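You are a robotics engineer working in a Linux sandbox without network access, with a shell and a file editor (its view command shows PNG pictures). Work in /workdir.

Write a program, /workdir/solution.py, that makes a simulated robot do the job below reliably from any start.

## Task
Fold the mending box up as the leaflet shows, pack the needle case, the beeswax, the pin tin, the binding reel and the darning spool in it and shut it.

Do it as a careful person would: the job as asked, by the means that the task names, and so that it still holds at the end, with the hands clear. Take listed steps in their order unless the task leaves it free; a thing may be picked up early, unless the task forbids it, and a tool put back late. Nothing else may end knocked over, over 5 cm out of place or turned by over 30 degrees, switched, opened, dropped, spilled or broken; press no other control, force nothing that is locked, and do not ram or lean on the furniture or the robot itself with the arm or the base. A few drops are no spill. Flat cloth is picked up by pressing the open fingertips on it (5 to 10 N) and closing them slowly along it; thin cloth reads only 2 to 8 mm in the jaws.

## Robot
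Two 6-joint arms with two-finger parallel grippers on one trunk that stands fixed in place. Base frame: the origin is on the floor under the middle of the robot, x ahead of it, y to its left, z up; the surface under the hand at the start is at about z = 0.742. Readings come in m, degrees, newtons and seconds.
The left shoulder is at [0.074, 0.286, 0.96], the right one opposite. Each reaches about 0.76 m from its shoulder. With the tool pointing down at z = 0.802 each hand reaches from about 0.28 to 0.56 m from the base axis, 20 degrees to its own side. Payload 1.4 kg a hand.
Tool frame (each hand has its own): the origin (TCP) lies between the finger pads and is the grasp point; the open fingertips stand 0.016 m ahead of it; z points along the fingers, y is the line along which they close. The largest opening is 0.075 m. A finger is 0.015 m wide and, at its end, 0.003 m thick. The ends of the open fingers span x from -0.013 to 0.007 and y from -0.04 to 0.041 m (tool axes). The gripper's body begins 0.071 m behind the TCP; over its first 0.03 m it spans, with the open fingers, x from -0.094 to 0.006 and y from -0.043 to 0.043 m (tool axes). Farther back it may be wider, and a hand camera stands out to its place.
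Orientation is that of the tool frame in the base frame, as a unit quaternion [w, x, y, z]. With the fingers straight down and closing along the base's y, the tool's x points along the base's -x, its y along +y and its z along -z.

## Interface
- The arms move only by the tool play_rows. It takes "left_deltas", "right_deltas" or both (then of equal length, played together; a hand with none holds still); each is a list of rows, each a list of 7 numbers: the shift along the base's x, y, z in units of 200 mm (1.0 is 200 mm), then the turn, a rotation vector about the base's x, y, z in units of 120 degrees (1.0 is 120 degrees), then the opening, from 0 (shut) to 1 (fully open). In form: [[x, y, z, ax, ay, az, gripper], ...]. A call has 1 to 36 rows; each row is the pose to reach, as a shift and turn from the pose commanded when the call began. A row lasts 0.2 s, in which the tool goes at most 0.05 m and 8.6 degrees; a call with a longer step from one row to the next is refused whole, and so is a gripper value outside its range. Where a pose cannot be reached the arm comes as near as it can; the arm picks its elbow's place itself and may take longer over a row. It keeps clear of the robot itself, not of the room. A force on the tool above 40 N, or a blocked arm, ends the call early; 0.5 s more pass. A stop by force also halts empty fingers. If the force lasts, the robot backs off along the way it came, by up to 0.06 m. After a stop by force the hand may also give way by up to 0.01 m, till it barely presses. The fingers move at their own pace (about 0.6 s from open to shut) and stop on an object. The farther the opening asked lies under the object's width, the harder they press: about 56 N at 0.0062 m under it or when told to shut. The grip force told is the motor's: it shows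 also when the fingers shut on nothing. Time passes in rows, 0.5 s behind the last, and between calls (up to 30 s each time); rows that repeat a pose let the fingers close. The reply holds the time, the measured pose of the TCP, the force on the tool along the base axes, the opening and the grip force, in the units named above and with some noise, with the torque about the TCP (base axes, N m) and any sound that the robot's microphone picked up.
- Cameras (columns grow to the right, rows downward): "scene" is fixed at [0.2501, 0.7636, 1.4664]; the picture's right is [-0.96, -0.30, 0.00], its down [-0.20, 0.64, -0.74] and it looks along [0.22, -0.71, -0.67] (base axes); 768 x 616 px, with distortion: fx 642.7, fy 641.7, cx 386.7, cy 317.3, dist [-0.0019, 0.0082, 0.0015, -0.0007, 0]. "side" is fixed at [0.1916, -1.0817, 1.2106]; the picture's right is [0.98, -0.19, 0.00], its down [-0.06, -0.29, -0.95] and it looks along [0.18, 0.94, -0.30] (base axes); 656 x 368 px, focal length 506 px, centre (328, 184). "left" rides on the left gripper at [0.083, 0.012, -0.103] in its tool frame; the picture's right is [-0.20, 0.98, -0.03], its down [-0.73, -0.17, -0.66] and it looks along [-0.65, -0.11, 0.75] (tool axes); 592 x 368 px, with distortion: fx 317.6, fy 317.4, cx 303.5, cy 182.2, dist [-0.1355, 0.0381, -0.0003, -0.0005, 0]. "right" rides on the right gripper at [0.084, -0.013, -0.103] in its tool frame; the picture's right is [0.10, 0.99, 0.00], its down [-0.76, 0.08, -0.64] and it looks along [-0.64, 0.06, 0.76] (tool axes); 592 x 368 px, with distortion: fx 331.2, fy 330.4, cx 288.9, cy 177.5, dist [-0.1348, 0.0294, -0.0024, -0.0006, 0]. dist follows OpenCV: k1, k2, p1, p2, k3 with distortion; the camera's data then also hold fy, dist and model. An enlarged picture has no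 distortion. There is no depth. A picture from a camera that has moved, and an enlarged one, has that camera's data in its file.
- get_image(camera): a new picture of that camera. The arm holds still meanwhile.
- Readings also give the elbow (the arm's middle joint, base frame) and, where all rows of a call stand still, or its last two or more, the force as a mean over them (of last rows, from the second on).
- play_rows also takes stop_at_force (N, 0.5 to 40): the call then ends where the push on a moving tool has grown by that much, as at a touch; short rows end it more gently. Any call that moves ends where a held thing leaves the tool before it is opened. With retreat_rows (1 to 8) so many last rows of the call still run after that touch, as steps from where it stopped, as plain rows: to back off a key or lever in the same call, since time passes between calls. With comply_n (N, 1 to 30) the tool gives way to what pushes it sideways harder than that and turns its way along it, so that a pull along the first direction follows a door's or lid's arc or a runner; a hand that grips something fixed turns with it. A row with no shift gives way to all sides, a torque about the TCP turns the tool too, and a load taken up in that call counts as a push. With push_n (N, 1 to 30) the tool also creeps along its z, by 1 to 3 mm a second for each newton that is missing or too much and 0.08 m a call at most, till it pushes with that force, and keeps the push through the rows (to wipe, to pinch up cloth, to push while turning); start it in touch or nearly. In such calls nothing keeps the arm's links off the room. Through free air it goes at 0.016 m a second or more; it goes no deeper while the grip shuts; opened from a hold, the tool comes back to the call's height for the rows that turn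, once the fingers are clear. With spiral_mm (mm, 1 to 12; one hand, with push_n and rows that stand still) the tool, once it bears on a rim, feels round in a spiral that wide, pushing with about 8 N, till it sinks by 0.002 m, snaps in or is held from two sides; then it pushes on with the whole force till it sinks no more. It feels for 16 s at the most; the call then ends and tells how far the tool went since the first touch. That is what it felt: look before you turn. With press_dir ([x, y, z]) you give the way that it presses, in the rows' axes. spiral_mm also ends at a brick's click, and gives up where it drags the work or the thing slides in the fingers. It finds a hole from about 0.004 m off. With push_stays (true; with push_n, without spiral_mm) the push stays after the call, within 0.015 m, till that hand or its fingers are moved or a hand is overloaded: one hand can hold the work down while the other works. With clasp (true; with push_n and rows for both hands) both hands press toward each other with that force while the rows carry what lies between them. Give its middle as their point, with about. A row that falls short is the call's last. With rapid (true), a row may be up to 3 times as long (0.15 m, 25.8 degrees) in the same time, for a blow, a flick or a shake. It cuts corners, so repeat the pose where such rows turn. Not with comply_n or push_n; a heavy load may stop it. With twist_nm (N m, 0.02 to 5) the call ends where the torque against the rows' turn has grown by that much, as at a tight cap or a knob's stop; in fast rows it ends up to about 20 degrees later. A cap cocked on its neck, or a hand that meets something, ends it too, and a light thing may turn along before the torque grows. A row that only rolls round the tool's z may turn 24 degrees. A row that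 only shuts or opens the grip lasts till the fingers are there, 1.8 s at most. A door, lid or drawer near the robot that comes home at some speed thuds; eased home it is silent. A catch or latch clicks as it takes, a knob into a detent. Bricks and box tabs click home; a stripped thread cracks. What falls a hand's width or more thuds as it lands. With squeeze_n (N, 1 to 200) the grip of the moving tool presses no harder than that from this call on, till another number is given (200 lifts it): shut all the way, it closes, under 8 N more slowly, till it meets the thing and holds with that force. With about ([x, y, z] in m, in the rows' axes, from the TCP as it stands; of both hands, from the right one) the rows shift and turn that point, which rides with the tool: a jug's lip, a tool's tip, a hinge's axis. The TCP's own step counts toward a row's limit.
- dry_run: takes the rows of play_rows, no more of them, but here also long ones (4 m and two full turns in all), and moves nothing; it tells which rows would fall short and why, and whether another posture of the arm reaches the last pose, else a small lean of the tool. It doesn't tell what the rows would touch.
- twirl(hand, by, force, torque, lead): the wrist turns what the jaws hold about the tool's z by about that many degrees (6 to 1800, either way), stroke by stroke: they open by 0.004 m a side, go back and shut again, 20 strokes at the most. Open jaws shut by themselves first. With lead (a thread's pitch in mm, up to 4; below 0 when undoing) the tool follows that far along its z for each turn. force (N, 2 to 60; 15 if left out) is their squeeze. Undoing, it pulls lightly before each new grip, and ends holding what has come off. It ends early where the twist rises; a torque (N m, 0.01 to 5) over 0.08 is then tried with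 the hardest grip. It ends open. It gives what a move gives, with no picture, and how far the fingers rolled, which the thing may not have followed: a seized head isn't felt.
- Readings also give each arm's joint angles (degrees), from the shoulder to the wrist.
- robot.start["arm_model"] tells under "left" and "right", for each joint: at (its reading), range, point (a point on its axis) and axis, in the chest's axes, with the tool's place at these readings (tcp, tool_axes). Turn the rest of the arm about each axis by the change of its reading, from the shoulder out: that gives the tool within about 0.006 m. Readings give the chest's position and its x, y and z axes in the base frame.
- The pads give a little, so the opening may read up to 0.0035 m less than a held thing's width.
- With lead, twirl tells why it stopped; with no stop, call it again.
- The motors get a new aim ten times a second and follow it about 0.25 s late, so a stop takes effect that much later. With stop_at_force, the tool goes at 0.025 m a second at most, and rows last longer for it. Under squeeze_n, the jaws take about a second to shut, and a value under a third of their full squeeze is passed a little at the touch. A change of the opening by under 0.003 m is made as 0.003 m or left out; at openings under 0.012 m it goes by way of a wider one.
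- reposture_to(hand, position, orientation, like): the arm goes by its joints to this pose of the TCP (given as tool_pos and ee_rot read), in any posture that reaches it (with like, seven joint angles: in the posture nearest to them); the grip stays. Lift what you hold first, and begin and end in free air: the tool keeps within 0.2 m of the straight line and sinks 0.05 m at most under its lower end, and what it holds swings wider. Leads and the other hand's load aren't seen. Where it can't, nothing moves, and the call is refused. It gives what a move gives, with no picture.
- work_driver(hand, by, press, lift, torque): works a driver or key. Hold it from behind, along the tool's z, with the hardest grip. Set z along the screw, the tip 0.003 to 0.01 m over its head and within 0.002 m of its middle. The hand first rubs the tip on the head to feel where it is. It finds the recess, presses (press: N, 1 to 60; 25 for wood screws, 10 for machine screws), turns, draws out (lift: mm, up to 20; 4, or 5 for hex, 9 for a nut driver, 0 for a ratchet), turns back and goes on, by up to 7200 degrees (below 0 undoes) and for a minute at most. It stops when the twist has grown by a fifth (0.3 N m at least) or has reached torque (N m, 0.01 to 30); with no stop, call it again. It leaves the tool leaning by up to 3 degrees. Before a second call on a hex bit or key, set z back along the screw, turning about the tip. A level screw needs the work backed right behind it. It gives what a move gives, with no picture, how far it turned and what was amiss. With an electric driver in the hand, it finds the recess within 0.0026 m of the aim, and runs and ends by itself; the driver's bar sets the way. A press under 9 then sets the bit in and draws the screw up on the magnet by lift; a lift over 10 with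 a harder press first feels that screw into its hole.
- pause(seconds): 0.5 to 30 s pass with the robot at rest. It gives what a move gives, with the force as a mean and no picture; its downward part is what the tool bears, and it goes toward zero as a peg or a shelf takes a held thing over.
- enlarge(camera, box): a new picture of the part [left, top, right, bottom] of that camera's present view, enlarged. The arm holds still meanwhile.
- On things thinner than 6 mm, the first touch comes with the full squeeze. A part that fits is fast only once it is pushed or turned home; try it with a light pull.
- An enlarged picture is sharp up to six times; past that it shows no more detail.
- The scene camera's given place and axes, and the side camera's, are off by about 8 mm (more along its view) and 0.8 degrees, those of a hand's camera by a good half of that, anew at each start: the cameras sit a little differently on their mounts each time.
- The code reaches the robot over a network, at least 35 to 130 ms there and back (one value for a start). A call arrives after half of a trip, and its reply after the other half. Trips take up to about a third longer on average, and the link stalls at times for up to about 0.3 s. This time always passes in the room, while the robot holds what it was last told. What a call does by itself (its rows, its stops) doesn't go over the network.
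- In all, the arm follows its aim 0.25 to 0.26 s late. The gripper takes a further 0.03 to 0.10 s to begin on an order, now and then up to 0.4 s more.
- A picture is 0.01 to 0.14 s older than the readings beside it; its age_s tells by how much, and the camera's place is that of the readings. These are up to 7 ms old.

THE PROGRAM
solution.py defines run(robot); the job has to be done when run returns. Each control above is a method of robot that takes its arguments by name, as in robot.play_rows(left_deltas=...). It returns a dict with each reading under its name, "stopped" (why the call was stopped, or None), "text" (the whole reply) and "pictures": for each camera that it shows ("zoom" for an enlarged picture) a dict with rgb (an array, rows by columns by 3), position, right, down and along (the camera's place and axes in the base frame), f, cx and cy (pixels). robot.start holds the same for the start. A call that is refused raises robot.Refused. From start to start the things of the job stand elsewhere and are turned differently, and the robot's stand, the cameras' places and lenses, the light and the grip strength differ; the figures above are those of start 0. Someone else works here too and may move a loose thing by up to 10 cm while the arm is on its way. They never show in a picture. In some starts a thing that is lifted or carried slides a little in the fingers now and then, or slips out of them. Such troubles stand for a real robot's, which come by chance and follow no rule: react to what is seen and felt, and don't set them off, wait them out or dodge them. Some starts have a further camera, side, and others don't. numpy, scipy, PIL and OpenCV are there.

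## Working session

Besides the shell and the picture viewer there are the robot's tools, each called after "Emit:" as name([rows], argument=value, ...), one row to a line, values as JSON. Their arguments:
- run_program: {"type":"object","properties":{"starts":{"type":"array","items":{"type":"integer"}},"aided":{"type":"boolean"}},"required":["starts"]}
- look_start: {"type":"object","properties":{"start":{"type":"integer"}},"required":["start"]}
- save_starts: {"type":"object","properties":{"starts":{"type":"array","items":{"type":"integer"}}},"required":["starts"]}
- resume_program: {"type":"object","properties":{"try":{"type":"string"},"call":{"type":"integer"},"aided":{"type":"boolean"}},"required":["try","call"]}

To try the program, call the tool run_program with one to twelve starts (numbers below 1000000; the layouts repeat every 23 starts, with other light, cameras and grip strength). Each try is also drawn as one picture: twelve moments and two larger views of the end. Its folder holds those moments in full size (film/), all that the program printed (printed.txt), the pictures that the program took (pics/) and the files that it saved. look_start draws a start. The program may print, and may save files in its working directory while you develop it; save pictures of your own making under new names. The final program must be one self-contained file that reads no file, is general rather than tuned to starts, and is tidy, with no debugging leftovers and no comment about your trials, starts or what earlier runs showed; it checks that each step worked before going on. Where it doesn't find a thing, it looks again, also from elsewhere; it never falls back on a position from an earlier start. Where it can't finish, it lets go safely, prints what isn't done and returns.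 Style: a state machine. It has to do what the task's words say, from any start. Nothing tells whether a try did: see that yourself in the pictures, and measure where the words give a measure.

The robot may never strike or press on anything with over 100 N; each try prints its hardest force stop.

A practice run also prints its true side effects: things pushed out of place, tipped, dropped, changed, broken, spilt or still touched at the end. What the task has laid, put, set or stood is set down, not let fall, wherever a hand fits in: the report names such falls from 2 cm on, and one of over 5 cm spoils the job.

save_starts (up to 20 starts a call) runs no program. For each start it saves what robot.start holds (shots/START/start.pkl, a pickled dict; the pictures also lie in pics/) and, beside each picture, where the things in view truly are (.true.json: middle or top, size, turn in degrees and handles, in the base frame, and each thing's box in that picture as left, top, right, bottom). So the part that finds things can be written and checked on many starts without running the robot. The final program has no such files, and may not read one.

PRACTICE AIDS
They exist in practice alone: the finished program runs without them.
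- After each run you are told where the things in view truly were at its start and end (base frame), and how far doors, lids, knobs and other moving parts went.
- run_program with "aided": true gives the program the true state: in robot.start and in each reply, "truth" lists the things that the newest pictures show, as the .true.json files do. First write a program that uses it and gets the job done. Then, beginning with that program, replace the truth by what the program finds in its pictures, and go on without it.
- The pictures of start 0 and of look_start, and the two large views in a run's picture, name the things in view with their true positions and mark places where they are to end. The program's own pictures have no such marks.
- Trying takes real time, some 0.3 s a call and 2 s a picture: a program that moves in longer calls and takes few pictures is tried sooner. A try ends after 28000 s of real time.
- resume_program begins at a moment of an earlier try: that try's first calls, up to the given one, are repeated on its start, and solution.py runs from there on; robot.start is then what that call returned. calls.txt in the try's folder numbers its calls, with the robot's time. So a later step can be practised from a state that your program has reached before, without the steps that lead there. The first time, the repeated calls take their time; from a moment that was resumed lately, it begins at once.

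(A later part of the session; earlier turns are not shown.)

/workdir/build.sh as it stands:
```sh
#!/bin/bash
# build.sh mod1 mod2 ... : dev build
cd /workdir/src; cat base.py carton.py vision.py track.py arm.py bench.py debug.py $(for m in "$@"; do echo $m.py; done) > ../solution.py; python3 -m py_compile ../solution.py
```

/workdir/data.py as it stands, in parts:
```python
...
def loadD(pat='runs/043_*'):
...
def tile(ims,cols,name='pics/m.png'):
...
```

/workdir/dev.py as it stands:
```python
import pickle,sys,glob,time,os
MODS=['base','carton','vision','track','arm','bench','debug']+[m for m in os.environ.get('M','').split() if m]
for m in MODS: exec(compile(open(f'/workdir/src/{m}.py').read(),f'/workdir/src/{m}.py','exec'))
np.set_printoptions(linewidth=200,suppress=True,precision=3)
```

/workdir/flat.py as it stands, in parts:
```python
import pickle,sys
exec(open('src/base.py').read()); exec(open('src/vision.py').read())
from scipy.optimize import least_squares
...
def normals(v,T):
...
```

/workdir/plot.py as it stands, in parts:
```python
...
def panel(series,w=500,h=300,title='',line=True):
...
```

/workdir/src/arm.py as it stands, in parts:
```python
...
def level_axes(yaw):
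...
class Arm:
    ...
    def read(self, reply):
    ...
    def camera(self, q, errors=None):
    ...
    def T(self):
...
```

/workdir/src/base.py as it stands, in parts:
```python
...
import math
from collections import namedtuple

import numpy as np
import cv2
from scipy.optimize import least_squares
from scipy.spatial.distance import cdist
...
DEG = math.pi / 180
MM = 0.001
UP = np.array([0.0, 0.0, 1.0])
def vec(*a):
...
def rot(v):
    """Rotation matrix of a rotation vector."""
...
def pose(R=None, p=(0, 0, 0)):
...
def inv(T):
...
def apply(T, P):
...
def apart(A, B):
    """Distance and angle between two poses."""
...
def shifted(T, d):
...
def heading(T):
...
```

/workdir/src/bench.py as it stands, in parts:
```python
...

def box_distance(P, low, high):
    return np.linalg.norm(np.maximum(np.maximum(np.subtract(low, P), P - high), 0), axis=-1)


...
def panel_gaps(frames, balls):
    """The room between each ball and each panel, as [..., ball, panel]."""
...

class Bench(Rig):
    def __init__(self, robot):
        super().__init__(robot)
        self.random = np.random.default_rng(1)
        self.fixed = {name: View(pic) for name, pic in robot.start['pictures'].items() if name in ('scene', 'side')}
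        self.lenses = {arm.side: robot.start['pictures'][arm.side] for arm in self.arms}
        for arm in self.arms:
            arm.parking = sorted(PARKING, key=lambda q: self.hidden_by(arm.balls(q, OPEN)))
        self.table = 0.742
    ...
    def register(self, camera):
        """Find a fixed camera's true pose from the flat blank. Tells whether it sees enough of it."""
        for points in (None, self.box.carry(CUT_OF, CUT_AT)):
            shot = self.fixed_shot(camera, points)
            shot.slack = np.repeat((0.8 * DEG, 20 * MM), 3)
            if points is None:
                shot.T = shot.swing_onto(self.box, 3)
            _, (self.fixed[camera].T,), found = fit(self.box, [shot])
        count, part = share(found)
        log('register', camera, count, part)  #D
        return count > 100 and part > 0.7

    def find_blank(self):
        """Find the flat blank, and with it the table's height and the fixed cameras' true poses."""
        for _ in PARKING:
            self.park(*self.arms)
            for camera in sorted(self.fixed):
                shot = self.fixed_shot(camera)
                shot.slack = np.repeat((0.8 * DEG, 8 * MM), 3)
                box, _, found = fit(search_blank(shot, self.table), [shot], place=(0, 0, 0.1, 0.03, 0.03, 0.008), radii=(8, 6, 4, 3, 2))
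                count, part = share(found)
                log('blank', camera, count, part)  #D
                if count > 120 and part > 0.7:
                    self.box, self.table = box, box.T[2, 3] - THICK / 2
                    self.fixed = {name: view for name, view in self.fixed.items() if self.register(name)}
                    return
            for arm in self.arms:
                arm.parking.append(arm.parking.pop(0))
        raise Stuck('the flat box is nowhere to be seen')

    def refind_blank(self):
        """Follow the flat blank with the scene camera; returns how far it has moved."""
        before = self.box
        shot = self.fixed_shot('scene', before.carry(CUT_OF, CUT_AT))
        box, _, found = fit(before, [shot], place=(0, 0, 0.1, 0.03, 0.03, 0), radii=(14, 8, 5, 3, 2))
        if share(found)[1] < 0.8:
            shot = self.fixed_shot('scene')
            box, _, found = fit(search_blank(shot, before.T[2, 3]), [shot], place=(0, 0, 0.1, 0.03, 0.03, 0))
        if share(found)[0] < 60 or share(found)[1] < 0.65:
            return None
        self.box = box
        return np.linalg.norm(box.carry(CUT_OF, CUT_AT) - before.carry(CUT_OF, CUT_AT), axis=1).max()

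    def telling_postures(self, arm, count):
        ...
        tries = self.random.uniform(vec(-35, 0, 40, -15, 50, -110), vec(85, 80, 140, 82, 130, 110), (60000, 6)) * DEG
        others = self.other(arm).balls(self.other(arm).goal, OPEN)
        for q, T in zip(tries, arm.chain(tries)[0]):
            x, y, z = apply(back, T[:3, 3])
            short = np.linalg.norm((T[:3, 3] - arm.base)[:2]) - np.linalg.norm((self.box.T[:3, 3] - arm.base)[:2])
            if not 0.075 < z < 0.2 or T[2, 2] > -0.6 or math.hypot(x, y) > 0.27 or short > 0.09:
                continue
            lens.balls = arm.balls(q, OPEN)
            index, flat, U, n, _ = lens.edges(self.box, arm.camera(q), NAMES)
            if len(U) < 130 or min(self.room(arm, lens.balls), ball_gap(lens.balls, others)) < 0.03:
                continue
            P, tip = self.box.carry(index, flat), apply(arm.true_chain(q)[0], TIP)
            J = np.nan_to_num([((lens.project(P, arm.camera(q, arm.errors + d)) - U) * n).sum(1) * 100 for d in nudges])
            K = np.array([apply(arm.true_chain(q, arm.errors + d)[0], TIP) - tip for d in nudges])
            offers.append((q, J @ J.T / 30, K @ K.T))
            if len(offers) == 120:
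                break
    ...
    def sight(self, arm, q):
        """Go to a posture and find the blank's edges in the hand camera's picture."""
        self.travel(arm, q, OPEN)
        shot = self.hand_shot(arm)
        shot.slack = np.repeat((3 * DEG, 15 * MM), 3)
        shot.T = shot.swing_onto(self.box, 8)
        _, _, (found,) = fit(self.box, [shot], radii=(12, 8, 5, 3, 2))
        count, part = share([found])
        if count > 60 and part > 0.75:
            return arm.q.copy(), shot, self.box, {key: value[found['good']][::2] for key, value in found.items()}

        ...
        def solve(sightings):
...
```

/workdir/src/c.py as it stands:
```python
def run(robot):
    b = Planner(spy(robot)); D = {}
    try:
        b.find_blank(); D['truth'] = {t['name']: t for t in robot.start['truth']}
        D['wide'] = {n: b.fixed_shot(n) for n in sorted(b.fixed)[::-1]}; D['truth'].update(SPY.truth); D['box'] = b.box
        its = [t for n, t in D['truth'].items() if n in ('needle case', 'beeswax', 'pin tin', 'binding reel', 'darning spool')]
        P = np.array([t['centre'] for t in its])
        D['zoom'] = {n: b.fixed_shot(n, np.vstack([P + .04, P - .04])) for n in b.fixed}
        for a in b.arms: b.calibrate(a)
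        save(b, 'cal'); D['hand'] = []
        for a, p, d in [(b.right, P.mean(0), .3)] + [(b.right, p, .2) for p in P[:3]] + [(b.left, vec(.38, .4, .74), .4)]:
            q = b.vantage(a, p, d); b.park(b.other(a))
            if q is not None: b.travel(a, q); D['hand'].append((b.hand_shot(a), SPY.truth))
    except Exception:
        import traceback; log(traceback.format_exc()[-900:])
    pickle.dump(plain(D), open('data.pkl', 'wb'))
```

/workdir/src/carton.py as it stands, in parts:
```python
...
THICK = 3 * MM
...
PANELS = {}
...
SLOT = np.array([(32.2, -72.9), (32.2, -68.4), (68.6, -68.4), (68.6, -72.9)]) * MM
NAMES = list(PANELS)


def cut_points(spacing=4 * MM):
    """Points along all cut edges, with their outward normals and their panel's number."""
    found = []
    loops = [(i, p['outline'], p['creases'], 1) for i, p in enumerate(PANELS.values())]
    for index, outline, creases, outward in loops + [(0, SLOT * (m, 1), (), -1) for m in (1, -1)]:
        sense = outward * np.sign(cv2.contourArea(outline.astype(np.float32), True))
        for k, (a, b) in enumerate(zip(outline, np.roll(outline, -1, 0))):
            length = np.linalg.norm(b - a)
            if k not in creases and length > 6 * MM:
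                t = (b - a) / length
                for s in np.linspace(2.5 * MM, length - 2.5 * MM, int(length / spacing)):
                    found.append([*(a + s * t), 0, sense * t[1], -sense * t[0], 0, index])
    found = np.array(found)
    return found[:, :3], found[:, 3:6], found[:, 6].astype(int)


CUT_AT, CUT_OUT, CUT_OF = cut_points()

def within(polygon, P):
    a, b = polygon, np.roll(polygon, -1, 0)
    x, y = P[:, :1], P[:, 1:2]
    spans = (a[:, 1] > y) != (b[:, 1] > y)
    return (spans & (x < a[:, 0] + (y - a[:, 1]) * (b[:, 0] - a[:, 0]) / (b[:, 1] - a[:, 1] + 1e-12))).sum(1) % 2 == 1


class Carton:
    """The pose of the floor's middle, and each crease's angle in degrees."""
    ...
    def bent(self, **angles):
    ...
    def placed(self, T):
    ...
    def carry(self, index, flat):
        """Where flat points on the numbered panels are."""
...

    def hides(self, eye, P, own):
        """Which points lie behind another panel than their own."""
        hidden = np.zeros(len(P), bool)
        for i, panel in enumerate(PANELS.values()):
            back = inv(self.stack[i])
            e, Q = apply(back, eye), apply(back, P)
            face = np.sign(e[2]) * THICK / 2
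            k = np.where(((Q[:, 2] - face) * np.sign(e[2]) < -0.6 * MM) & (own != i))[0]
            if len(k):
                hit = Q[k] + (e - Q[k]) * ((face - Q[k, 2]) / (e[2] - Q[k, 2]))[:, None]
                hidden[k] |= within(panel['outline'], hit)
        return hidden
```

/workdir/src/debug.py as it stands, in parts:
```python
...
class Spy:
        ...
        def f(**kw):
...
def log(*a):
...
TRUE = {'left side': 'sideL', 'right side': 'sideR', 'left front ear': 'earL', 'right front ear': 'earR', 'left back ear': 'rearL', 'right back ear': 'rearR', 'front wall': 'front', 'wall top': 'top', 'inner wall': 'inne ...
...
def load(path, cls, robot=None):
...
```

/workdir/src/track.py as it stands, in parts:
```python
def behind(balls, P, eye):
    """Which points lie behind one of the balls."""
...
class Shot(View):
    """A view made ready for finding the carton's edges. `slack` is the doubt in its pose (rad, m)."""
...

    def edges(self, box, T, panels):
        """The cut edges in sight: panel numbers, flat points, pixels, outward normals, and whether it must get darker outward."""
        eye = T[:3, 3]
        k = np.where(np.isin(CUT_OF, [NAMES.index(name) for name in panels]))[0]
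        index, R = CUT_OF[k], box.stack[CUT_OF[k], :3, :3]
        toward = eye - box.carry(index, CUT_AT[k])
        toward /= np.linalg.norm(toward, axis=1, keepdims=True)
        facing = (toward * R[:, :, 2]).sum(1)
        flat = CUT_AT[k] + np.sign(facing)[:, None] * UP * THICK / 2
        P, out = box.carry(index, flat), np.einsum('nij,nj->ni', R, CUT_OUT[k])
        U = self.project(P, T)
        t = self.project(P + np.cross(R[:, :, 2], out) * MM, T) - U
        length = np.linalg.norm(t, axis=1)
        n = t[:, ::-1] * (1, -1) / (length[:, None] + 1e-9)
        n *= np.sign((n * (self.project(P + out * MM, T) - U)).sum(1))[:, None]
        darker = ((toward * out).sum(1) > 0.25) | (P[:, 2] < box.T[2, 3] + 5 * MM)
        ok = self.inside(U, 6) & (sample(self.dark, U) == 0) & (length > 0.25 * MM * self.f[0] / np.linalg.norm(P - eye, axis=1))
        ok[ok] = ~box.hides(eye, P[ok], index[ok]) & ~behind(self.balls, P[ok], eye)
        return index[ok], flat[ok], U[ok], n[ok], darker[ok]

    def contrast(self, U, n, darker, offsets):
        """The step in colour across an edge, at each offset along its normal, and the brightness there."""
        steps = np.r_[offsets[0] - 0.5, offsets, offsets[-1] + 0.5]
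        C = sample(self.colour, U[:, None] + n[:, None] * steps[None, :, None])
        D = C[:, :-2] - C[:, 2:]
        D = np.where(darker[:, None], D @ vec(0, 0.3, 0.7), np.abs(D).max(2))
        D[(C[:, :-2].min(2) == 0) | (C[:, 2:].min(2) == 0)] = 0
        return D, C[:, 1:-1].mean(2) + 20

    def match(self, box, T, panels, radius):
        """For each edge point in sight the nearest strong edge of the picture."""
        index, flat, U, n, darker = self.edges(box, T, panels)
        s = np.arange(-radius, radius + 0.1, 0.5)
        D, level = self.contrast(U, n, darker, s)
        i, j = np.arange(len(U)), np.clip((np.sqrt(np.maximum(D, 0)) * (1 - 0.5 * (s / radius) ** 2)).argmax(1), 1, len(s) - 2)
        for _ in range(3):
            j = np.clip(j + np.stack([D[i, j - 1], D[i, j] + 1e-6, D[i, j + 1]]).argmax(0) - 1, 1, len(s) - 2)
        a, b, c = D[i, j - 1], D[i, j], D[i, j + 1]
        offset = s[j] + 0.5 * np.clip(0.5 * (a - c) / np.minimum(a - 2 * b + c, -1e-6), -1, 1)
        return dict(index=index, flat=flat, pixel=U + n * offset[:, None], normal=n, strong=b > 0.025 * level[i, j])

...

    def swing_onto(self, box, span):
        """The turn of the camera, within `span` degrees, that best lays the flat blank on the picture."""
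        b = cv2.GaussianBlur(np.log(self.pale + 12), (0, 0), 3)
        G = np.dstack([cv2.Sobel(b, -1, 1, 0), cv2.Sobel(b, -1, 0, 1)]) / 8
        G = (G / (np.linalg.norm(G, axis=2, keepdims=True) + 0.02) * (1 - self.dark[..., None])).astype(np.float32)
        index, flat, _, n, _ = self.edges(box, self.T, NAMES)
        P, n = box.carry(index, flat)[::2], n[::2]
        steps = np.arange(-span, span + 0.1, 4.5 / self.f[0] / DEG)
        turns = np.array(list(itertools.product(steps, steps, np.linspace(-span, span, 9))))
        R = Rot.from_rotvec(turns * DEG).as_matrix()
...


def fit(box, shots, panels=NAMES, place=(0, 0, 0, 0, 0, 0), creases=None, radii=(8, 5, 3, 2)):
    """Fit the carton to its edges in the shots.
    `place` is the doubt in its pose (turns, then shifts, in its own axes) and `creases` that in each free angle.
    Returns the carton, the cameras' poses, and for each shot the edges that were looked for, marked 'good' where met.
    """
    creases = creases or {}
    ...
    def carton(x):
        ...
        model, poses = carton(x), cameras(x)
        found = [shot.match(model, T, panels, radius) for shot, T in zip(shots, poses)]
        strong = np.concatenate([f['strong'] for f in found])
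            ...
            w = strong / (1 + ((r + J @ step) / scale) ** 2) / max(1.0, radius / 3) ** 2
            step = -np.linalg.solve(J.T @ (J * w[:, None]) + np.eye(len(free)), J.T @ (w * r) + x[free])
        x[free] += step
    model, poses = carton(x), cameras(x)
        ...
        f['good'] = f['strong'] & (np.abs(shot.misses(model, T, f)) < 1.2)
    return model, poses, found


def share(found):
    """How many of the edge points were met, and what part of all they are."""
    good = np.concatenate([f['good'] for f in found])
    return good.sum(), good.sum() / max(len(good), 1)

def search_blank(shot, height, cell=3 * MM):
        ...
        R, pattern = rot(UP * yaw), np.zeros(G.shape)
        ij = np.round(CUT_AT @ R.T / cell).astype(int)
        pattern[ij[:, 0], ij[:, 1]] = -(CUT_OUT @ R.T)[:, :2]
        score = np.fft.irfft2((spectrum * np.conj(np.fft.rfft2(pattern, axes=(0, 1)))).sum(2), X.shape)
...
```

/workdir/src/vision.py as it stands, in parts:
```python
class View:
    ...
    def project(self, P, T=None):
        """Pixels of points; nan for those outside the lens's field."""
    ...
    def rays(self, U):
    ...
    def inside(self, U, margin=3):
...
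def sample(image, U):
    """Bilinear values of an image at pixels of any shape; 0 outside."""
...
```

View /workdir/pics/m.png

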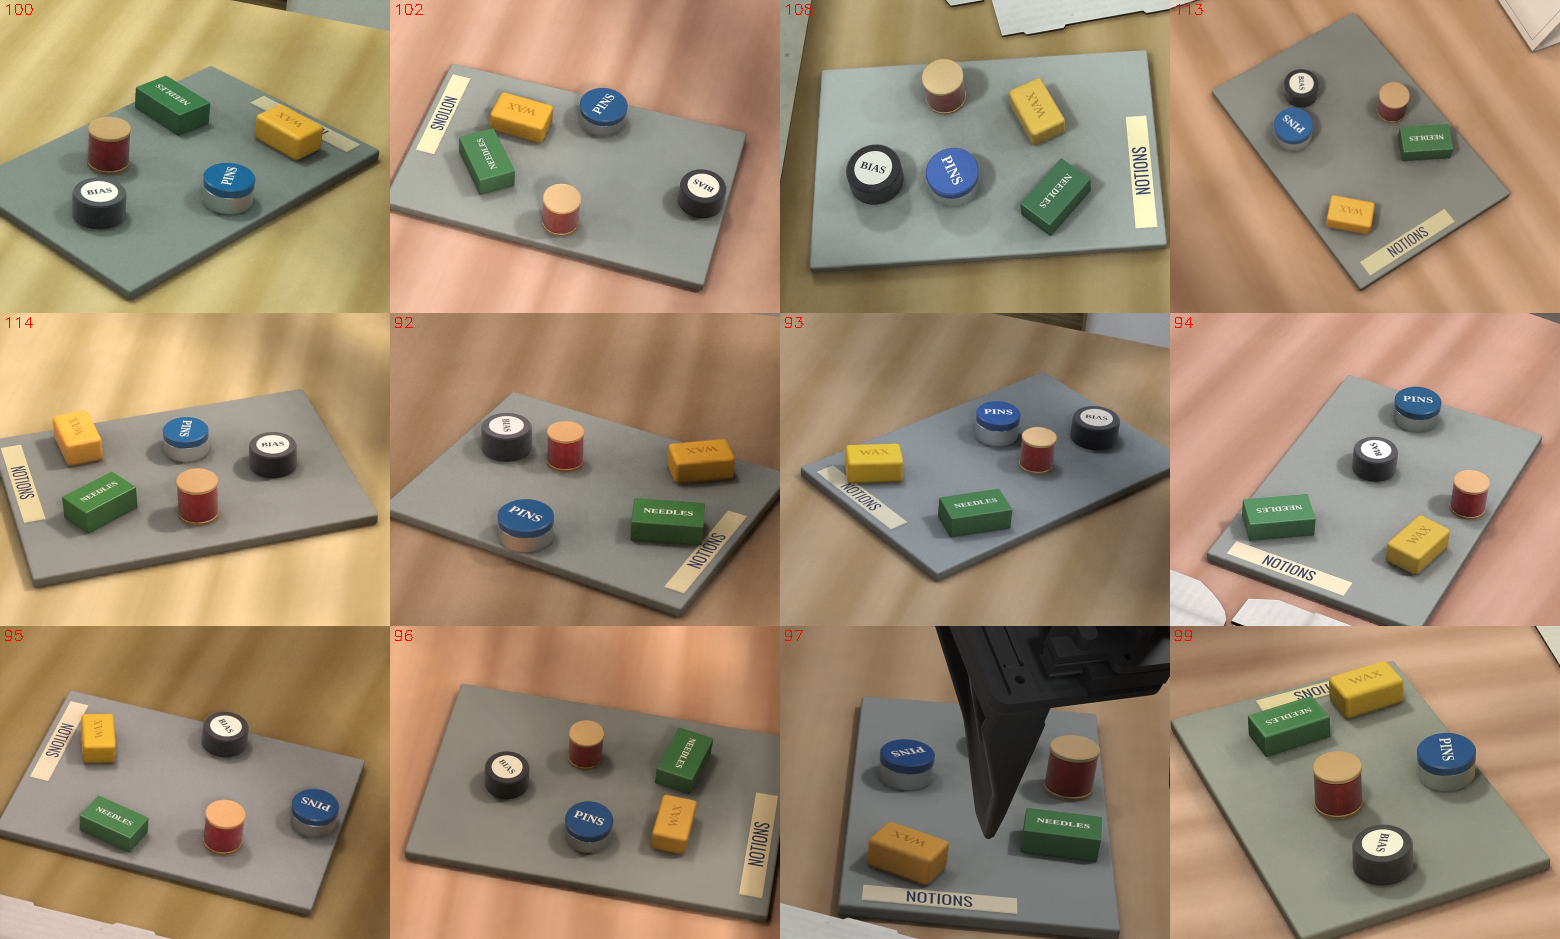

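```bash
cd /workdir && python3 - <<'E'
s=open('src/carton.py').read()
a=s.index('def cut_points'); b=s.index('def within')
s=s[:a]+'''def edge_points(spacing=4 * MM):
    """Points along the cut edges and the hinges, their outward normals, their panel's number, and which are on a cut."""
    found = []
    loops = [(i, p['outline'], p['creases'], 1) for i, p in enumerate(PANELS.values())]
    for index, outline, creases, outward in loops + [(0, SLOT * (m, 1), (), -1) for m in (1, -1)]:
        sense = outward * np.sign(cv2.contourArea(outline.astype(np.float32), True))
        for k, (a, b) in enumerate(zip(outline, np.roll(outline, -1, 0))):
            length = np.linalg.norm(b - a)
            t = (b - a) / length
            out = sense * vec(t[1], -t[0], 0)
            hinge = index > 0 and out @ np.cross(PANELS[NAMES[index]]['axis'], UP) > 0.99
            if (hinge or k not in creases) and length > 6 * MM:
                found += [[*(a + s * t), 0, *out, index, k not in creases] for s in np.linspace(2.5 * MM, length - 2.5 * MM, int(length / spacing))]
    found = np.array(found)
    return found[:, :3], found[:, 3:6], found[:, 6].astype(int), found[:, 7] > 0


EDGE_AT, EDGE_OUT, EDGE_OF, IS_CUT = edge_points()


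'''+s[b:]
s=s.replace("NAMES = list(PANELS)\n","NAMES = list(PANELS)\nPARENT = np.array([NAMES.index(panel['parent'] or 'floor') for panel in PANELS.values()])\n")
s=s.replace('''    def hides(''','''    def outline(self):
        return self.carry(EDGE_OF, EDGE_AT)

    def hides(''')
open('src/carton.py','w').write(s)

s=open('src/track.py').read()
a=s.index('    def edges('); b=s.index('    def contrast(')
s=s[:a]+'''    def edges(self, box, T, masked=True):
        """The edges in sight: panel numbers, flat points, pixels, outward normals, and whether it must get darker outward."""
        eye, R = T[:3, 3], box.stack[EDGE_OF, :3, :3]
        toward = np.einsum('nij,ni->nj', R, eye - box.outline())
        toward /= np.linalg.norm(toward, axis=1, keepdims=True)
        facing = np.sign(((eye - box.stack[:, :3, 3]) * box.stack[:, :3, 2]).sum(1))
        slant = (toward * EDGE_OUT).sum(1, keepdims=True)
        rim = (EDGE_OUT * toward[:, 2:] - UP * slant) / np.hypot(slant, toward[:, 2:])
        flat = EDGE_AT + facing[EDGE_OF, None] * np.where(IS_CUT[:, None], UP, rim) * THICK / 2
        P, out = box.carry(EDGE_OF, flat), np.einsum('nij,nj->ni', R, EDGE_OUT)
        U = self.project(P, T)
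        t = self.project(P + np.cross(R[:, :, 2], out) * MM, T) - U
        length = np.linalg.norm(t, axis=1)
        n = t[:, ::-1] * (1, -1) / (length[:, None] + 1e-9)
        n *= np.sign((n * (self.project(P + (out + R[:, :, 2] * 0) * MM, T) - U)).sum(1))[:, None]
        darker = IS_CUT & ((slant[:, 0] > 0.25) | (P[:, 2] < box.T[2, 3] + 5 * MM))
        ok = (IS_CUT | (facing != facing[PARENT])[EDGE_OF]) & (length > 0.25 * MM * self.f[0] / np.linalg.norm(P - eye, axis=1))
        if masked:
            ok &= self.inside(U, 6) & (sample(self.dark, U) == 0) & ~behind(self.balls, P, eye)
        ok[ok] = ~box.hides(eye, P[ok], EDGE_OF[ok])
        return EDGE_OF[ok], flat[ok], U[ok], n[ok], darker[ok]

'''.replace("(out + R[:, :, 2] * 0)","out")+s[b:]
s=s.replace("def match(self, box, T, panels, radius)","def match(self, box, T, radius)").replace("self.edges(box, T, panels)","self.edges(box, T)").replace("self.edges(box, self.T, NAMES)","self.edges(box, self.T)")
s=s.replace("def fit(box, shots, panels=NAMES, place","def fit(box, shots, place").replace("shot.match(model, T, panels, radius)","shot.match(model, T, radius)")
s=s.replace("CUT_AT @ R.T","EDGE_AT[IS_CUT] @ R.T").replace("CUT_OUT @ R.T","EDGE_OUT[IS_CUT] @ R.T")
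s=s.replace('''    def swing_onto(''','''    @cached_property
    def grain(self):
        """For each pixel, how plainly an edge runs near it, as a vector at twice the angle of the edge's normal."""
        L = cv2.GaussianBlur(np.log(self.colour + 12), (0, 0), 1.6)
        L = np.dstack([L[..., 2] - L[..., 0], 0.6 * L[..., 1]])
        g = (cv2.Sobel(L, -1, 1, 0) + 1j * cv2.Sobel(L, -1, 0, 1)) / 8
        V = (g ** 2).sum(2) / ((np.abs(g) ** 2).sum(2) + 0.015 ** 2) * (1 - self.dark)
        return cv2.GaussianBlur(np.dstack([V.real, V.imag]).astype(np.float32), (0, 0), 2)

    def backing(self, U, n):
        """From -1 to 1, how well the picture bears out edges with these pixels and normals."""
        return (sample(self.grain, U) * np.stack([n[:, 0] ** 2 - n[:, 1] ** 2, 2 * n[:, 0] * n[:, 1]], 1)).sum(-1)

    def swing_onto(''')
s=s.replace('''    Returns the carton, the cameras' poses, and for each shot the edges that were looked for, marked 'good' where met.
''','''    Gives the carton, the cameras' poses, for each shot the edges that were looked for, marked 'good' where met,
    and the doubt that is left, as a part of the former.
''')
s=s.replace('''            step = -np.linalg.solve(J.T @ (J * w[:, None]) + np.eye(len(free)), J.T @ (w * r) + x[free])
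''','''            known = J.T @ (J * w[:, None]) + np.eye(len(free))
            step = -np.linalg.solve(known, J.T @ (w * r) + x[free])
''')
s=s.replace('''    return model, poses, found


def share(found):
    """How many of the edge points were met, and what part of all they are."""
    good = np.concatenate([f['good'] for f in found])
''','''    doubt = np.zeros(len(x))
    doubt[free] = np.sqrt(np.diag(np.linalg.inv(known))) * spread[free]
    return Fit(model, poses, found, dict(zip(creases, doubt[6:]), floor=np.linalg.norm(doubt[2:5] * (0.1, 1, 1)) / MM))


def share(found, panels=NAMES):
    """How many of these panels' edge points were met, and what part of all they are."""
    good = np.concatenate([f['good'][np.isin(f['index'], [NAMES.index(name) for name in panels])] for f in found])
''').replace("and the doubt that is left, as a part of the former.","and the doubt that is left in each crease (degrees) and in the floor's place (mm).")
s=s.replace('''def fit(box''','''Fit = namedtuple('Fit', 'box poses found doubt')


def fit(box''')
s+='''

def search_place(box, shots, reach, turn):
    """The carton slid by up to `reach` and turned by up to `turn` degrees, to where the shots bear it out best."""
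    steps = np.arange(-reach, reach + MM, 4 * MM)
    shifts = np.array([(x, y, 0) for x in steps for y in steps if math.hypot(x, y) < reach + MM])
    best = (-np.inf, None)
    for yaw in np.arange(-turn, turn + 1, 2) * DEG:
        turned, score = box.placed(box.T @ pose(rot(UP * yaw))), -np.linalg.norm(shifts, axis=1) * 10 - abs(yaw)
        for shot in shots:
            index, flat, _, n, _ = (part[::3] for part in shot.edges(turned, shot.T, masked=False))
            score += shot.backing(shot.project(turned.carry(index, flat) + shifts[:, None]), n).sum(1)
        if score.max() > best[0]:
            best = score.max(), turned.placed(shifted(turned.T, shifts[score.argmax()]))
    return best[1]


def credit(box, shots):
    """By how much the edges that the shots bear out outweigh those that they lack."""
    return sum((shot.backing(*shot.edges(box, shot.T)[2:4]) - 0.25).sum() for shot in shots)


def search_angle(box, shots, crease):
    """The carton with this crease at the angle that the shots bear out best."""
    angles = [angle for angle in box[crease] + np.arange(-140, 141, 4) if -25 < angle < 135]
    trials = [trial for trial in (box.bent(**{crease: angle}) for angle in angles) if trial.outline()[:, 2].min() > box.T[2, 3] - 4 * MM]
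    return max(trials + [box], key=lambda trial: credit(trial, shots) - min(abs(trial[crease] - box[crease]) / 8, 4))


def find_carton(guess, shots, reach, turn, worked=()):
    """Fit the carton to the shots, from a guess that is poor for the creases just worked."""
    def refined(box):
        return fit(box, shots, (0, 0, 0.03, 0.004, 0.004, 0), {name: 8 if name in worked else 3 for name in NAMES[1:]}, (7, 4, 3, 2))

    box = search_place(guess, shots, reach, turn)
    for crease in worked:
        box = search_angle(box, shots, crease)
    result = refined(box)
    box = result.box
    for crease in NAMES[1:]:
        if share(result.found, [crease])[1] < 0.5:
            box = search_angle(box, shots, crease)
    return result if box.angles == result.box.angles else refined(box)
'''
open('src/track.py','w').write(s)

s=open('src/base.py').read()
s=s.replace("from collections import namedtuple\n","from collections import Counter, namedtuple\nfrom functools import cached_property\n").replace("from scipy.optimize","from scipy import ndimage\nfrom scipy.optimize")
open('src/base.py','w').write(s)
s=open('src/bench.py').read()
s=s.replace("self.box.carry(CUT_OF, CUT_AT)","self.box.outline()").replace("before.carry(CUT_OF, CUT_AT)","before.outline()").replace("box.carry(CUT_OF, CUT_AT)","box.outline()")
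s=s.replace("_, (self.fixed[camera].T,), found = fit(","_, (self.fixed[camera].T,), found, _ = fit(").replace("box, _, found = fit(","box, _, found, _ = fit(").replace("_, _, (found,) = fit(self.box, [shot], radii=(12, 8, 5, 3, 2))","found, = fit(self.box, [shot], radii=(12, 8, 5, 3, 2)).found").replace("arm.camera(q), NAMES)","arm.camera(q))")
open('src/bench.py','w').write(s)
E
cat > t3.py <<'E'
from data import *
import re,json
from PIL import Image
ck=pickle.load(open('runs/038_start18/ck_wings.pkl','rb'))[0]; T=ck['scene']['d']['T']; b0=ck['box0']['d']['T']; t0=ck['truth0']['mending box']
off=b0@inv(pose(rot(UP*t0['yaw']*DEG),t0['centre'])); rng=np.random.default_rng(0)
for run in ('030','032','036','037','038','039'):
    d='runs/%s_start18'%run; ang={}
    pics=sorted(glob.glob(d+'/pics/*zoom.png')); lines=[l for l in open(d+'/log.txt') if '| TRUE' in l]
    if len(pics)!=len(lines): print(run,len(pics),len(lines)); continue
    for p,l in zip(pics,lines):
        m=re.search(r'TRUE (\[.*\]) (\S+) \S+ (.*)',l)
        if not m: continue
        ang.update({k:float(v) for k,v in (kv.split('=') for kv in m[3].split())})
        if 'done' not in l: continue
        B=off@pose(rot(UP*float(m[2])*DEG),eval(m[1])); B[2,3]=b0[2,3]; true=Carton(B,ang)
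        shot=Shot(dict(json.load(open(p[:-3]+'json')),rgb=np.array(Image.open(p).convert('RGB'))),T,slack=(.05*DEG,MM))
        g=true.placed(B@pose(rot(UP*rng.uniform(-8,8)*DEG),(*rng.uniform(-.015,.015,2),0))).bent(**{k:v+rng.normal()*4 for k,v in ang.items()})
        t=time.time(); r=find_carton(g,[shot],.032,12)
        print(run,p[-12:-9],'%d %.2f'%share(r.found),'%.1fmm %.1f'%(apart(r.box.T,B)[0]/MM,apart(r.box.T,B)[1]/DEG),' '.join('%s%+.0f(%.1f)'%(k,r.box[k]-true[k],r.doubt[k]) for k in NAMES[1:] if abs(r.box[k]-true[k])>4),'%.1fs'%(time.time()-t))
E
python3 t3.py
```

```text
030 39 38
032 21 20
036 8 7
037 5 4
038 9 8
039 9 8
```

```bash
cd /workdir && sed -i "s/    if len(pics)!=len(lines).*/    pics=pics[-len(lines):]/" t3.py && python3 t3.py
```

```text
030 089 320 1.00 0.2mm 0.0  0.3s
030 114 286 0.77 0.7mm 0.1  0.4s
030 128 225 0.70 0.7mm 0.2 rearL-5(3.0) 0.7s
030 148 397 0.94 0.7mm 0.3  0.3s
030 164 366 0.94 0.6mm 0.3  0.5s
030 181 419 0.95 0.3mm 0.3  0.2s
030 199 360 0.93 0.5mm 0.3  0.3s
030 213 196 0.61 5.0mm 0.2 earR+5(3.0) rearR+5(2.5) flap-5(2.0) 0.2s
030 229 324 0.93 0.6mm 0.5 rearR-4(2.1) 0.3s
030 247 427 0.91 1.1mm 0.1 top+4(2.5) 0.4s
030 261 285 0.93 0.8mm 0.1  0.4s
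030 288 306 0.89 1.3mm 0.1 top-6(2.6) 0.3s
030 316 345 0.96 1.0mm 0.1  0.3s
030 344 204 0.55 1.6mm 0.2 earL-69(0.4) front+4(1.5) top-7(2.6) 0.6s
030 363 362 0.97 0.2mm 0.1 inner+5(2.6) 0.3s
030 391 139 0.53 1.2mm 0.0 earL-5(2.9) earR+6(3.0) inner+9(3.0) 0.4s
030 411 354 0.96 0.8mm 0.0 wingR+8(2.4) 0.2s
030 425 405 0.94 0.7mm 0.3 top+5(2.7) 0.3s
030 475 279 0.73 1.2mm 0.3 earL-73(1.3) earR+11(0.7) rearR+31(1.3) top-6(2.3) inner+7(2.4) 0.4s
032 263 242 0.75 1.2mm 0.1 sideL+6(1.2) earL+9(0.7) rearR-4(0.4) inner-4(2.7) 0.5s
032 291 348 0.91 0.5mm 0.3 earR+103(3.0) top-7(2.4) inner+6(2.5) 0.4s
032 323 336 0.94 0.4mm 0.2 earR-6(3.0) 0.3s
032 353 257 0.71 1.1mm 0.3 earL-84(0.4) earR+27(3.0) 0.6s
032 370 393 0.98 0.9mm 0.0  0.2s
032 400 131 0.64 0.9mm 0.1 earL-6(2.9) earR+15(3.0) rearR-7(3.0) front+131(3.0) top+5(3.0) 0.6s
032 421 417 0.97 0.1mm 0.0 top-6(2.6) 0.2s
032 432 381 0.92 0.5mm 0.5 earL-106(1.1) 0.3s
032 448 371 0.95 0.9mm 0.2  0.2s
032 499 244 0.92 1.5mm 0.2 earR-5(3.0) 0.4s
036 514 244 0.93 1.4mm 0.2 earL-12(3.0) earR-4(3.0) inner+4(2.8) 0.4s
036 533 347 0.84 0.8mm 0.0 top+6(2.3) 0.4s
036 549 294 0.78 1.4mm 0.2 earL+5(2.9) earR-12(3.0) top-10(2.3) inner-8(1.8) 0.8s
037 563 141 0.34 29.4mm 0.4 sideL-5(0.3) earL+10(0.5) front+95(1.2) back+8(1.4) flap+14(1.0) 0.7s
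037 578 226 0.77 0.2mm 0.3 sideL-6(0.5) earL-8(1.9) earR+101(0.7) front+20(3.0) 0.7s
038 594 346 0.85 0.6mm 0.4 earL-5(0.3) earR-7(0.3) inner+14(2.0) wingL+48(0.3) flap+53(0.4) 0.6s
038 611 415 0.86 0.9mm 0.3 earR+7(0.3) 0.2s
038 628 387 0.74 0.5mm 0.4 earR-8(0.3) top+6(2.1) inner+8(2.1) 0.4s
038 646 380 0.77 5.6mm 0.2 earL-9(0.3) earR-7(0.9) rearL+4(0.3) front-6(0.2) top-8(1.7) inner+27(1.6) 0.9s
039 661 198 0.60 0.4mm 0.2 sideL-5(0.9) earR+83(0.5) top-4(3.0) inner+7(3.0) lid-8(1.7) wingR+101(1.1) flap+8(3.0) 0.7s
```

```bash
cd /workdir && python3 - <<'E'
s=open('src/carton.py').read()
s=s.replace('''                hit = Q[k] + (e - Q[k]) * ((face - Q[k, 2]) / (e[2] - Q[k, 2]))[:, None]
                hidden[k] |= within(panel['outline'], hit)
''','''                for level in (face, np.clip(Q[k, 2], -THICK / 2, THICK / 2)):
                    hidden[k] |= within(panel['outline'], Q[k] + (e - Q[k]) * ((level - Q[k, 2]) / (e[2] - Q[k, 2]))[:, None])
''')
open('src/carton.py','w').write(s)
s=open('src/track.py').read()
s=s.replace('''    return max(trials + [box], key=lambda trial: credit(trial, shots) - min(abs(trial[crease] - box[crease]) / 8, 4))
''','''    best = max(trials + [box], key=lambda trial: credit(trial, shots).sum() - min(abs(trial[crease] - box[crease]) / 8, 4))
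    return best if credit(best, shots)[np.abs(best.stack - box.stack).max((1, 2)) > 0].sum() > 3 else box
''')
s=s.replace('''    """By how much the edges that the shots bear out outweigh those that they lack."""
    return sum((shot.backing(*shot.edges(box, shot.T)[2:4]) - 0.25).sum() for shot in shots)
''','''    """For each panel, by how much the edges that the shots bear out outweigh those that they lack."""
    sighted = [(shot, *shot.edges(box, shot.T)) for shot in shots]
    return sum(np.bincount(index, shot.backing(U, n) - 0.25, len(NAMES)) for shot, index, _, U, n, _ in sighted)
''')
s=s.replace('''            ok &= self.inside(U, 6) & (sample(self.dark, U) == 0) & ~behind(self.balls, P, eye)
''','''            ok &= self.shows(P, T)
''')
s=s.replace('''    def edges(''','''    def shows(self, P, T):
        U = self.project(P, T)
        return self.inside(U, 6) & (sample(self.dark, U) == 0) & ~behind(self.balls, P, T[:3, 3])

    def card_colour(self, blank):
        P = apply(blank.T, np.mgrid[-80:81:10, -150:281:10, 1:2].reshape(3, -1).T * MM)
        return np.percentile(sample(self.colour, self.project(P[self.shows(P, self.T)])), 60, axis=0)

    def edges(''')
open('src/track.py','w').write(s)
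E
cat > src/things.py <<'E'


# ---------------------------------------------------------------------------------------------
# The table and the things on it
# ---------------------------------------------------------------------------------------------

CELL, CORNER = 5 * MM, vec(0, -0.6)
CELLS = np.moveaxis(np.mgrid[:200, :290], 0, -1) * CELL + CORNER
BOARD, TALL = 9 * MM, 0.35


def distances(cells):
    """How far each cell is from the marked ones; below 0 among them."""
    return (ndimage.distance_transform_edt(~cells) - ndimage.distance_transform_edt(cells)) * CELL if cells.any() else np.ones(cells.shape)


def lookup(field, P):
    i, j = np.moveaxis(np.clip(np.round((P[..., :2] - CORNER) / CELL), 0, np.subtract(field.shape, 1)).astype(int), -1, 0)
    return field[i, j]


class Ground:
    """Maps of the distance to the table's edge, to the board and to whatever else stands about."""

    def __init__(self, blank, shots):
        P = np.dstack([CELLS, np.full(CELLS.shape[:2], blank.T[2, 3])])
        off = panel_gaps(blank.stack, np.dstack([P, 0 * P[..., 0]])).min(-1)
        bare, dull, pale = off < 0.012, np.zeros(off.shape, bool), np.zeros(off.shape, bool)
        for shot in shots:
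            shown = shot.shows(P.reshape(-1, 3), shot.T).reshape(off.shape)
            L = np.log((sample(shot.colour, shot.project(P)) + 5) / (shot.white + 5))
            warmth = L[..., 0] - L[..., 2]
            warmth /= np.median(warmth[shown & (off > 0.015) & (off < 0.05)])
            bare |= ndimage.binary_opening(shown & (warmth > 0.55) & (warmth < 2.2) | (off < 0.012), iterations=2)
            dull |= shown & (L[..., 1] < -0.4)
            pale |= shown & (L[..., 1] > -0.4)
        bare = ndimage.binary_propagation(off < 0.012, mask=bare)
        top = cv2.fillConvexPoly(np.zeros(off.shape, np.uint8), cv2.convexHull(cv2.findNonZero(bare.astype(np.uint8))), 1) > 0
        self.edge = distances(~top)
        self.taken = ndimage.binary_opening((dull | pale) & ~bare & ((self.edge > 0.015) | (CELLS[..., 0] > 0.55)), iterations=2)
        self.board, self.tall = distances(self.taken & False), distances(self.taken)

    def mark_board(self, items):
        """What the items stand on is the board, which is low."""
        far = cdist(CELLS.reshape(-1, 2), [item.T[:2, 3] for item in items]).min(1).reshape(self.taken.shape)
        board = ndimage.binary_propagation(far < 0.035, mask=self.taken & (self.edge > 0.015) & (far < 0.17))
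        self.board, self.tall = distances(board), distances(self.taken & ~board)


# size: mm. mark: the width and the lower and upper end of the part that is known by its colour, as parts of the size.
Kind = namedtuple('Kind', 'size round mark hue spread saturation')
KINDS = {'needle case': Kind((50, 30, 18), False, (1, 0, 1), 140, 40, 0.27),
         'beeswax': Kind((45, 28.5, 20.5), False, (0.97, 0.03, 0.97), 42, 14, 0.62),
         'pin tin': Kind((38, 38, 21), True, (1, 0.65, 1), 215, 25, 0.42),
         'binding reel': Kind((38, 38, 20), True, (0.72, 1, 1), None, None, None),
         'darning spool': Kind((30, 30, 30), True, (0.97, 0.08, 0.92), 355, 17, 0.45)}
COMPASS = level_axes(np.arange(16) * math.pi / 8)[0][:, :2]


class Item:
    """A thing to pack: the pose of the middle of its foot, and its size in m."""

    def __init__(self, name, T, scale=1.0):
        self.name, self.kind, self.T, self.scale = name, KINDS[name], T, scale
        self.size = vec(*self.kind.size) * MM * scale

    def placed(self, T):
        return Item(self.name, T, self.scale)

    def prism(self, ring, heights):
        return apply(self.T, np.vstack([np.c_[ring, np.full(len(ring), z)] for z in heights]))

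    def ring(self):
        return COMPASS if self.kind.round else COMPASS / np.abs(COMPASS).max(1, keepdims=True)

    def balls(self):
        P = self.prism(self.ring() * (self.size[:2] / 2 - 4 * MM), np.linspace(4 * MM, self.size[2] - 4 * MM, 3))
        return np.c_[P, np.full(len(P), 5 * MM)]

    def extents(self, shot):
        """How far its coloured part reaches in the picture in each direction of the compass."""
        ring, (width, *heights) = self.ring(), self.kind.mark
        if self.kind.round and heights[1] < 1:
            x, y, _ = apply(inv(self.T), shot.T[:3, 3])
            ring = level_axes(math.atan2(y, x) + np.linspace(-1.45, 1.45, 11))[0][:, :2]
        U = shot.project(self.prism(ring * self.size[:2] * width / 2, vec(*heights) * self.size[2]))
        return np.nan_to_num(U @ COMPASS.T).max(0)


def patches(shot, kind, density):
    """The extents of each patch that has this kind's colour; `density` is in pixels per m."""
    hue, saturation, value = cv2.split(cv2.cvtColor((shot.colour / shot.white).astype(np.float32), cv2.COLOR_RGB2HSV))
    if kind.hue is None:
        around = cv2.morphologyEx(value, cv2.MORPH_OPEN, np.ones((int(0.045 * density),) * 2))
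        mask = (value > 1.9 * around) & (value > 0.6 * cv2.dilate(value, np.ones((int(0.006 * density) + 1,) * 2))) & (saturation < 0.3)
    else:
        mask = (np.abs((hue - kind.hue + 180) % 360 - 180) < kind.spread) & (saturation > kind.saturation) & (value > 0.08)
    mask = cv2.morphologyEx(mask.astype(np.uint8), cv2.MORPH_CLOSE, np.ones((3, 3)))
    outlines = cv2.findContours(cv2.morphologyEx(mask, cv2.MORPH_OPEN, np.ones((3, 3))), cv2.RETR_LIST, cv2.CHAIN_APPROX_SIMPLE)[0]
    return [(c[:, 0] @ COMPASS.T).max(0) + 0.4 for c in outlines if cv2.contourArea(c) > max(12, (0.006 * density) ** 2)]


def find_item(name, shots, ground, level):
    """An item as the shots show it, or None. `level` gives the height of whatever lies under a point."""
    def fitted(sightings, place, yaw):
        def model(x):
            return Item(name, pose(rot(UP * x[3]), place + x[:3] * MM), 1 + 0.04 * x[4])

        def misses(x):
            item = model(x)
            return np.r_[np.concatenate([(item.extents(shot) - seen) / (density * MM + 0.5) for shot, seen, density in sightings]), x[2] / 1.5, 2 * x[4]]

        result = least_squares(misses, vec(0, 0, 0, yaw, 0), method='lm', max_nfev=60)
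        return np.sqrt((result.fun ** 2).mean()), model(result.x), sightings

    kind, offers = KINDS[name], []
    for shot in shots:
        eye = shot.T[:3, 3]
        for seen in patches(shot, kind, shot.f[0] * max(-shot.T[2, 2], 0.3) / (eye[2] - level(eye))):
            ray = shot.rays(seen @ COMPASS / 8)[0]
            place = eye + ray * (level(eye) + BOARD + kind.size[2] * MM * np.mean(kind.mark[1:]) - eye[2]) / min(ray[2], -0.05)
            density = shot.f[0] / np.linalg.norm(place - eye)
            if lookup(ground.edge, place) > 0 and lookup(ground.tall, place) > -0.2 and 0.5 < 2 * seen.mean() / density / (kind.size[0] * MM) < 1.8:
                place[2] = level(place)
                offers += [fitted([(shot, seen, density)], place, yaw) for yaw in ((0,) if kind.round else (0, 1, 2))]
    offers = sorted((offer for offer in offers if offer[0] < 1.3), key=lambda offer: offer[0])
    if offers:
        best = offers[0][1]
        agreeing = {s[0]: s for _, item, (s,) in reversed(offers) if apart(item.T, best.T)[0] < 0.015}
        r = fitted(list(agreeing.values()), best.T[:3, 3], heading(best.T)); r[1].note = '%d/%.1f/%.1f' % (len(agreeing), offers[0][0], r[0]); return r[1]  #D
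        return fitted(list(agreeing.values()), best.T[:3, 3], heading(best.T))[1]
E
python3 - <<'E'
s=open('/workdir/src/bench.py').read()
a=s.index('def box_distance'); b=s.index('class Bench')
helpers=s[a:b]; open('/workdir/src/bench.py','w').write(s[:a]+s[b:])
open('/workdir/src/carton.py','a').write('\n\n'+helpers.rstrip()+'\n')
E
sed -i "s/'track','arm'/'track','things','arm'/" dev.py; sed -i 's/track.py arm.py/track.py things.py arm.py/' build.sh
cat > t4.py <<'E'
from data import *
DD=loadD(); ims=[]
for n,D in DD.items():
    b=D['box']; z=b.T[2,3]-THICK/2; t=D['truth']['mending box']; off=b.T@inv(pose(rot(UP*t['yaw']*DEG),t['centre']))
    for c in D['wide']: D['wide'][c].white=D['zoom'][c].white=D['wide'][c].card_colour(b)
    for cams in (['scene'],['scene','side']):
        g=Ground(b,[D['wide'][c] for c in cams]); t0=time.time(); out=[]
        for kind in ('wide','zoom')[len(cams)-1:][:1] if len(sys.argv)<2 else sys.argv[1:]:
            items=[find_item(k,[D[kind][c] for c in cams],g,lambda p:z+BOARD*(lookup(g.taken,p) or p[2]<.9)) for k in KINDS]
            for k,i in zip(KINDS,items):
                t=D['truth'][k]
                out.append('--' if i is None else '%s e%.0f s%.2f'%(i.note,np.linalg.norm((apply(off,t['centre'])-i.T[:3,3])[:2])/MM,i.size[0]/t['size'][0]))
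        print(n,' | '.join(out),'%.1fs'%(time.time()-t0))
        g.mark_board([i for i in items if i])
        s=D['wide']['scene']; im=sample(s.rgb,s.project(np.dstack([CELLS,0*CELLS[...,0]+z])))//2
        im[g.edge<0,2]+=100; im[g.board<0,1]+=100; im[g.tall<0,0]+=120; ims.append(im[::-1,:30:-1])
tile(ims,6)
E
python3 t4.py
```

```text
Traceback (most recent call last):
  File "/workdir/t4.py", line 1, in <module>
    from data import *
  File "/workdir/data.py", line 1, in <module>
    from dev import *
  File "/workdir/dev.py", line 3, in <module>
    for m in MODS: exec(compile(open(f'/workdir/src/{m}.py').read(),f'/workdir/src/{m}.py','exec'))
                   ~~~~^^^^^^^^^^^^^^^^^^^^^^^^^^^^^^^^^^^^^^^^^^^^^^^^^^^^^^^^^^^^^^^^^^^^^^^^^^^^
  File "/workdir/src/things.py", line 57, in <module>
    COMPASS = level_axes(np.arange(16) * math.pi / 8)[0][:, :2]
              ^^^^^^^^^^
NameError: name 'level_axes' is not defined
```

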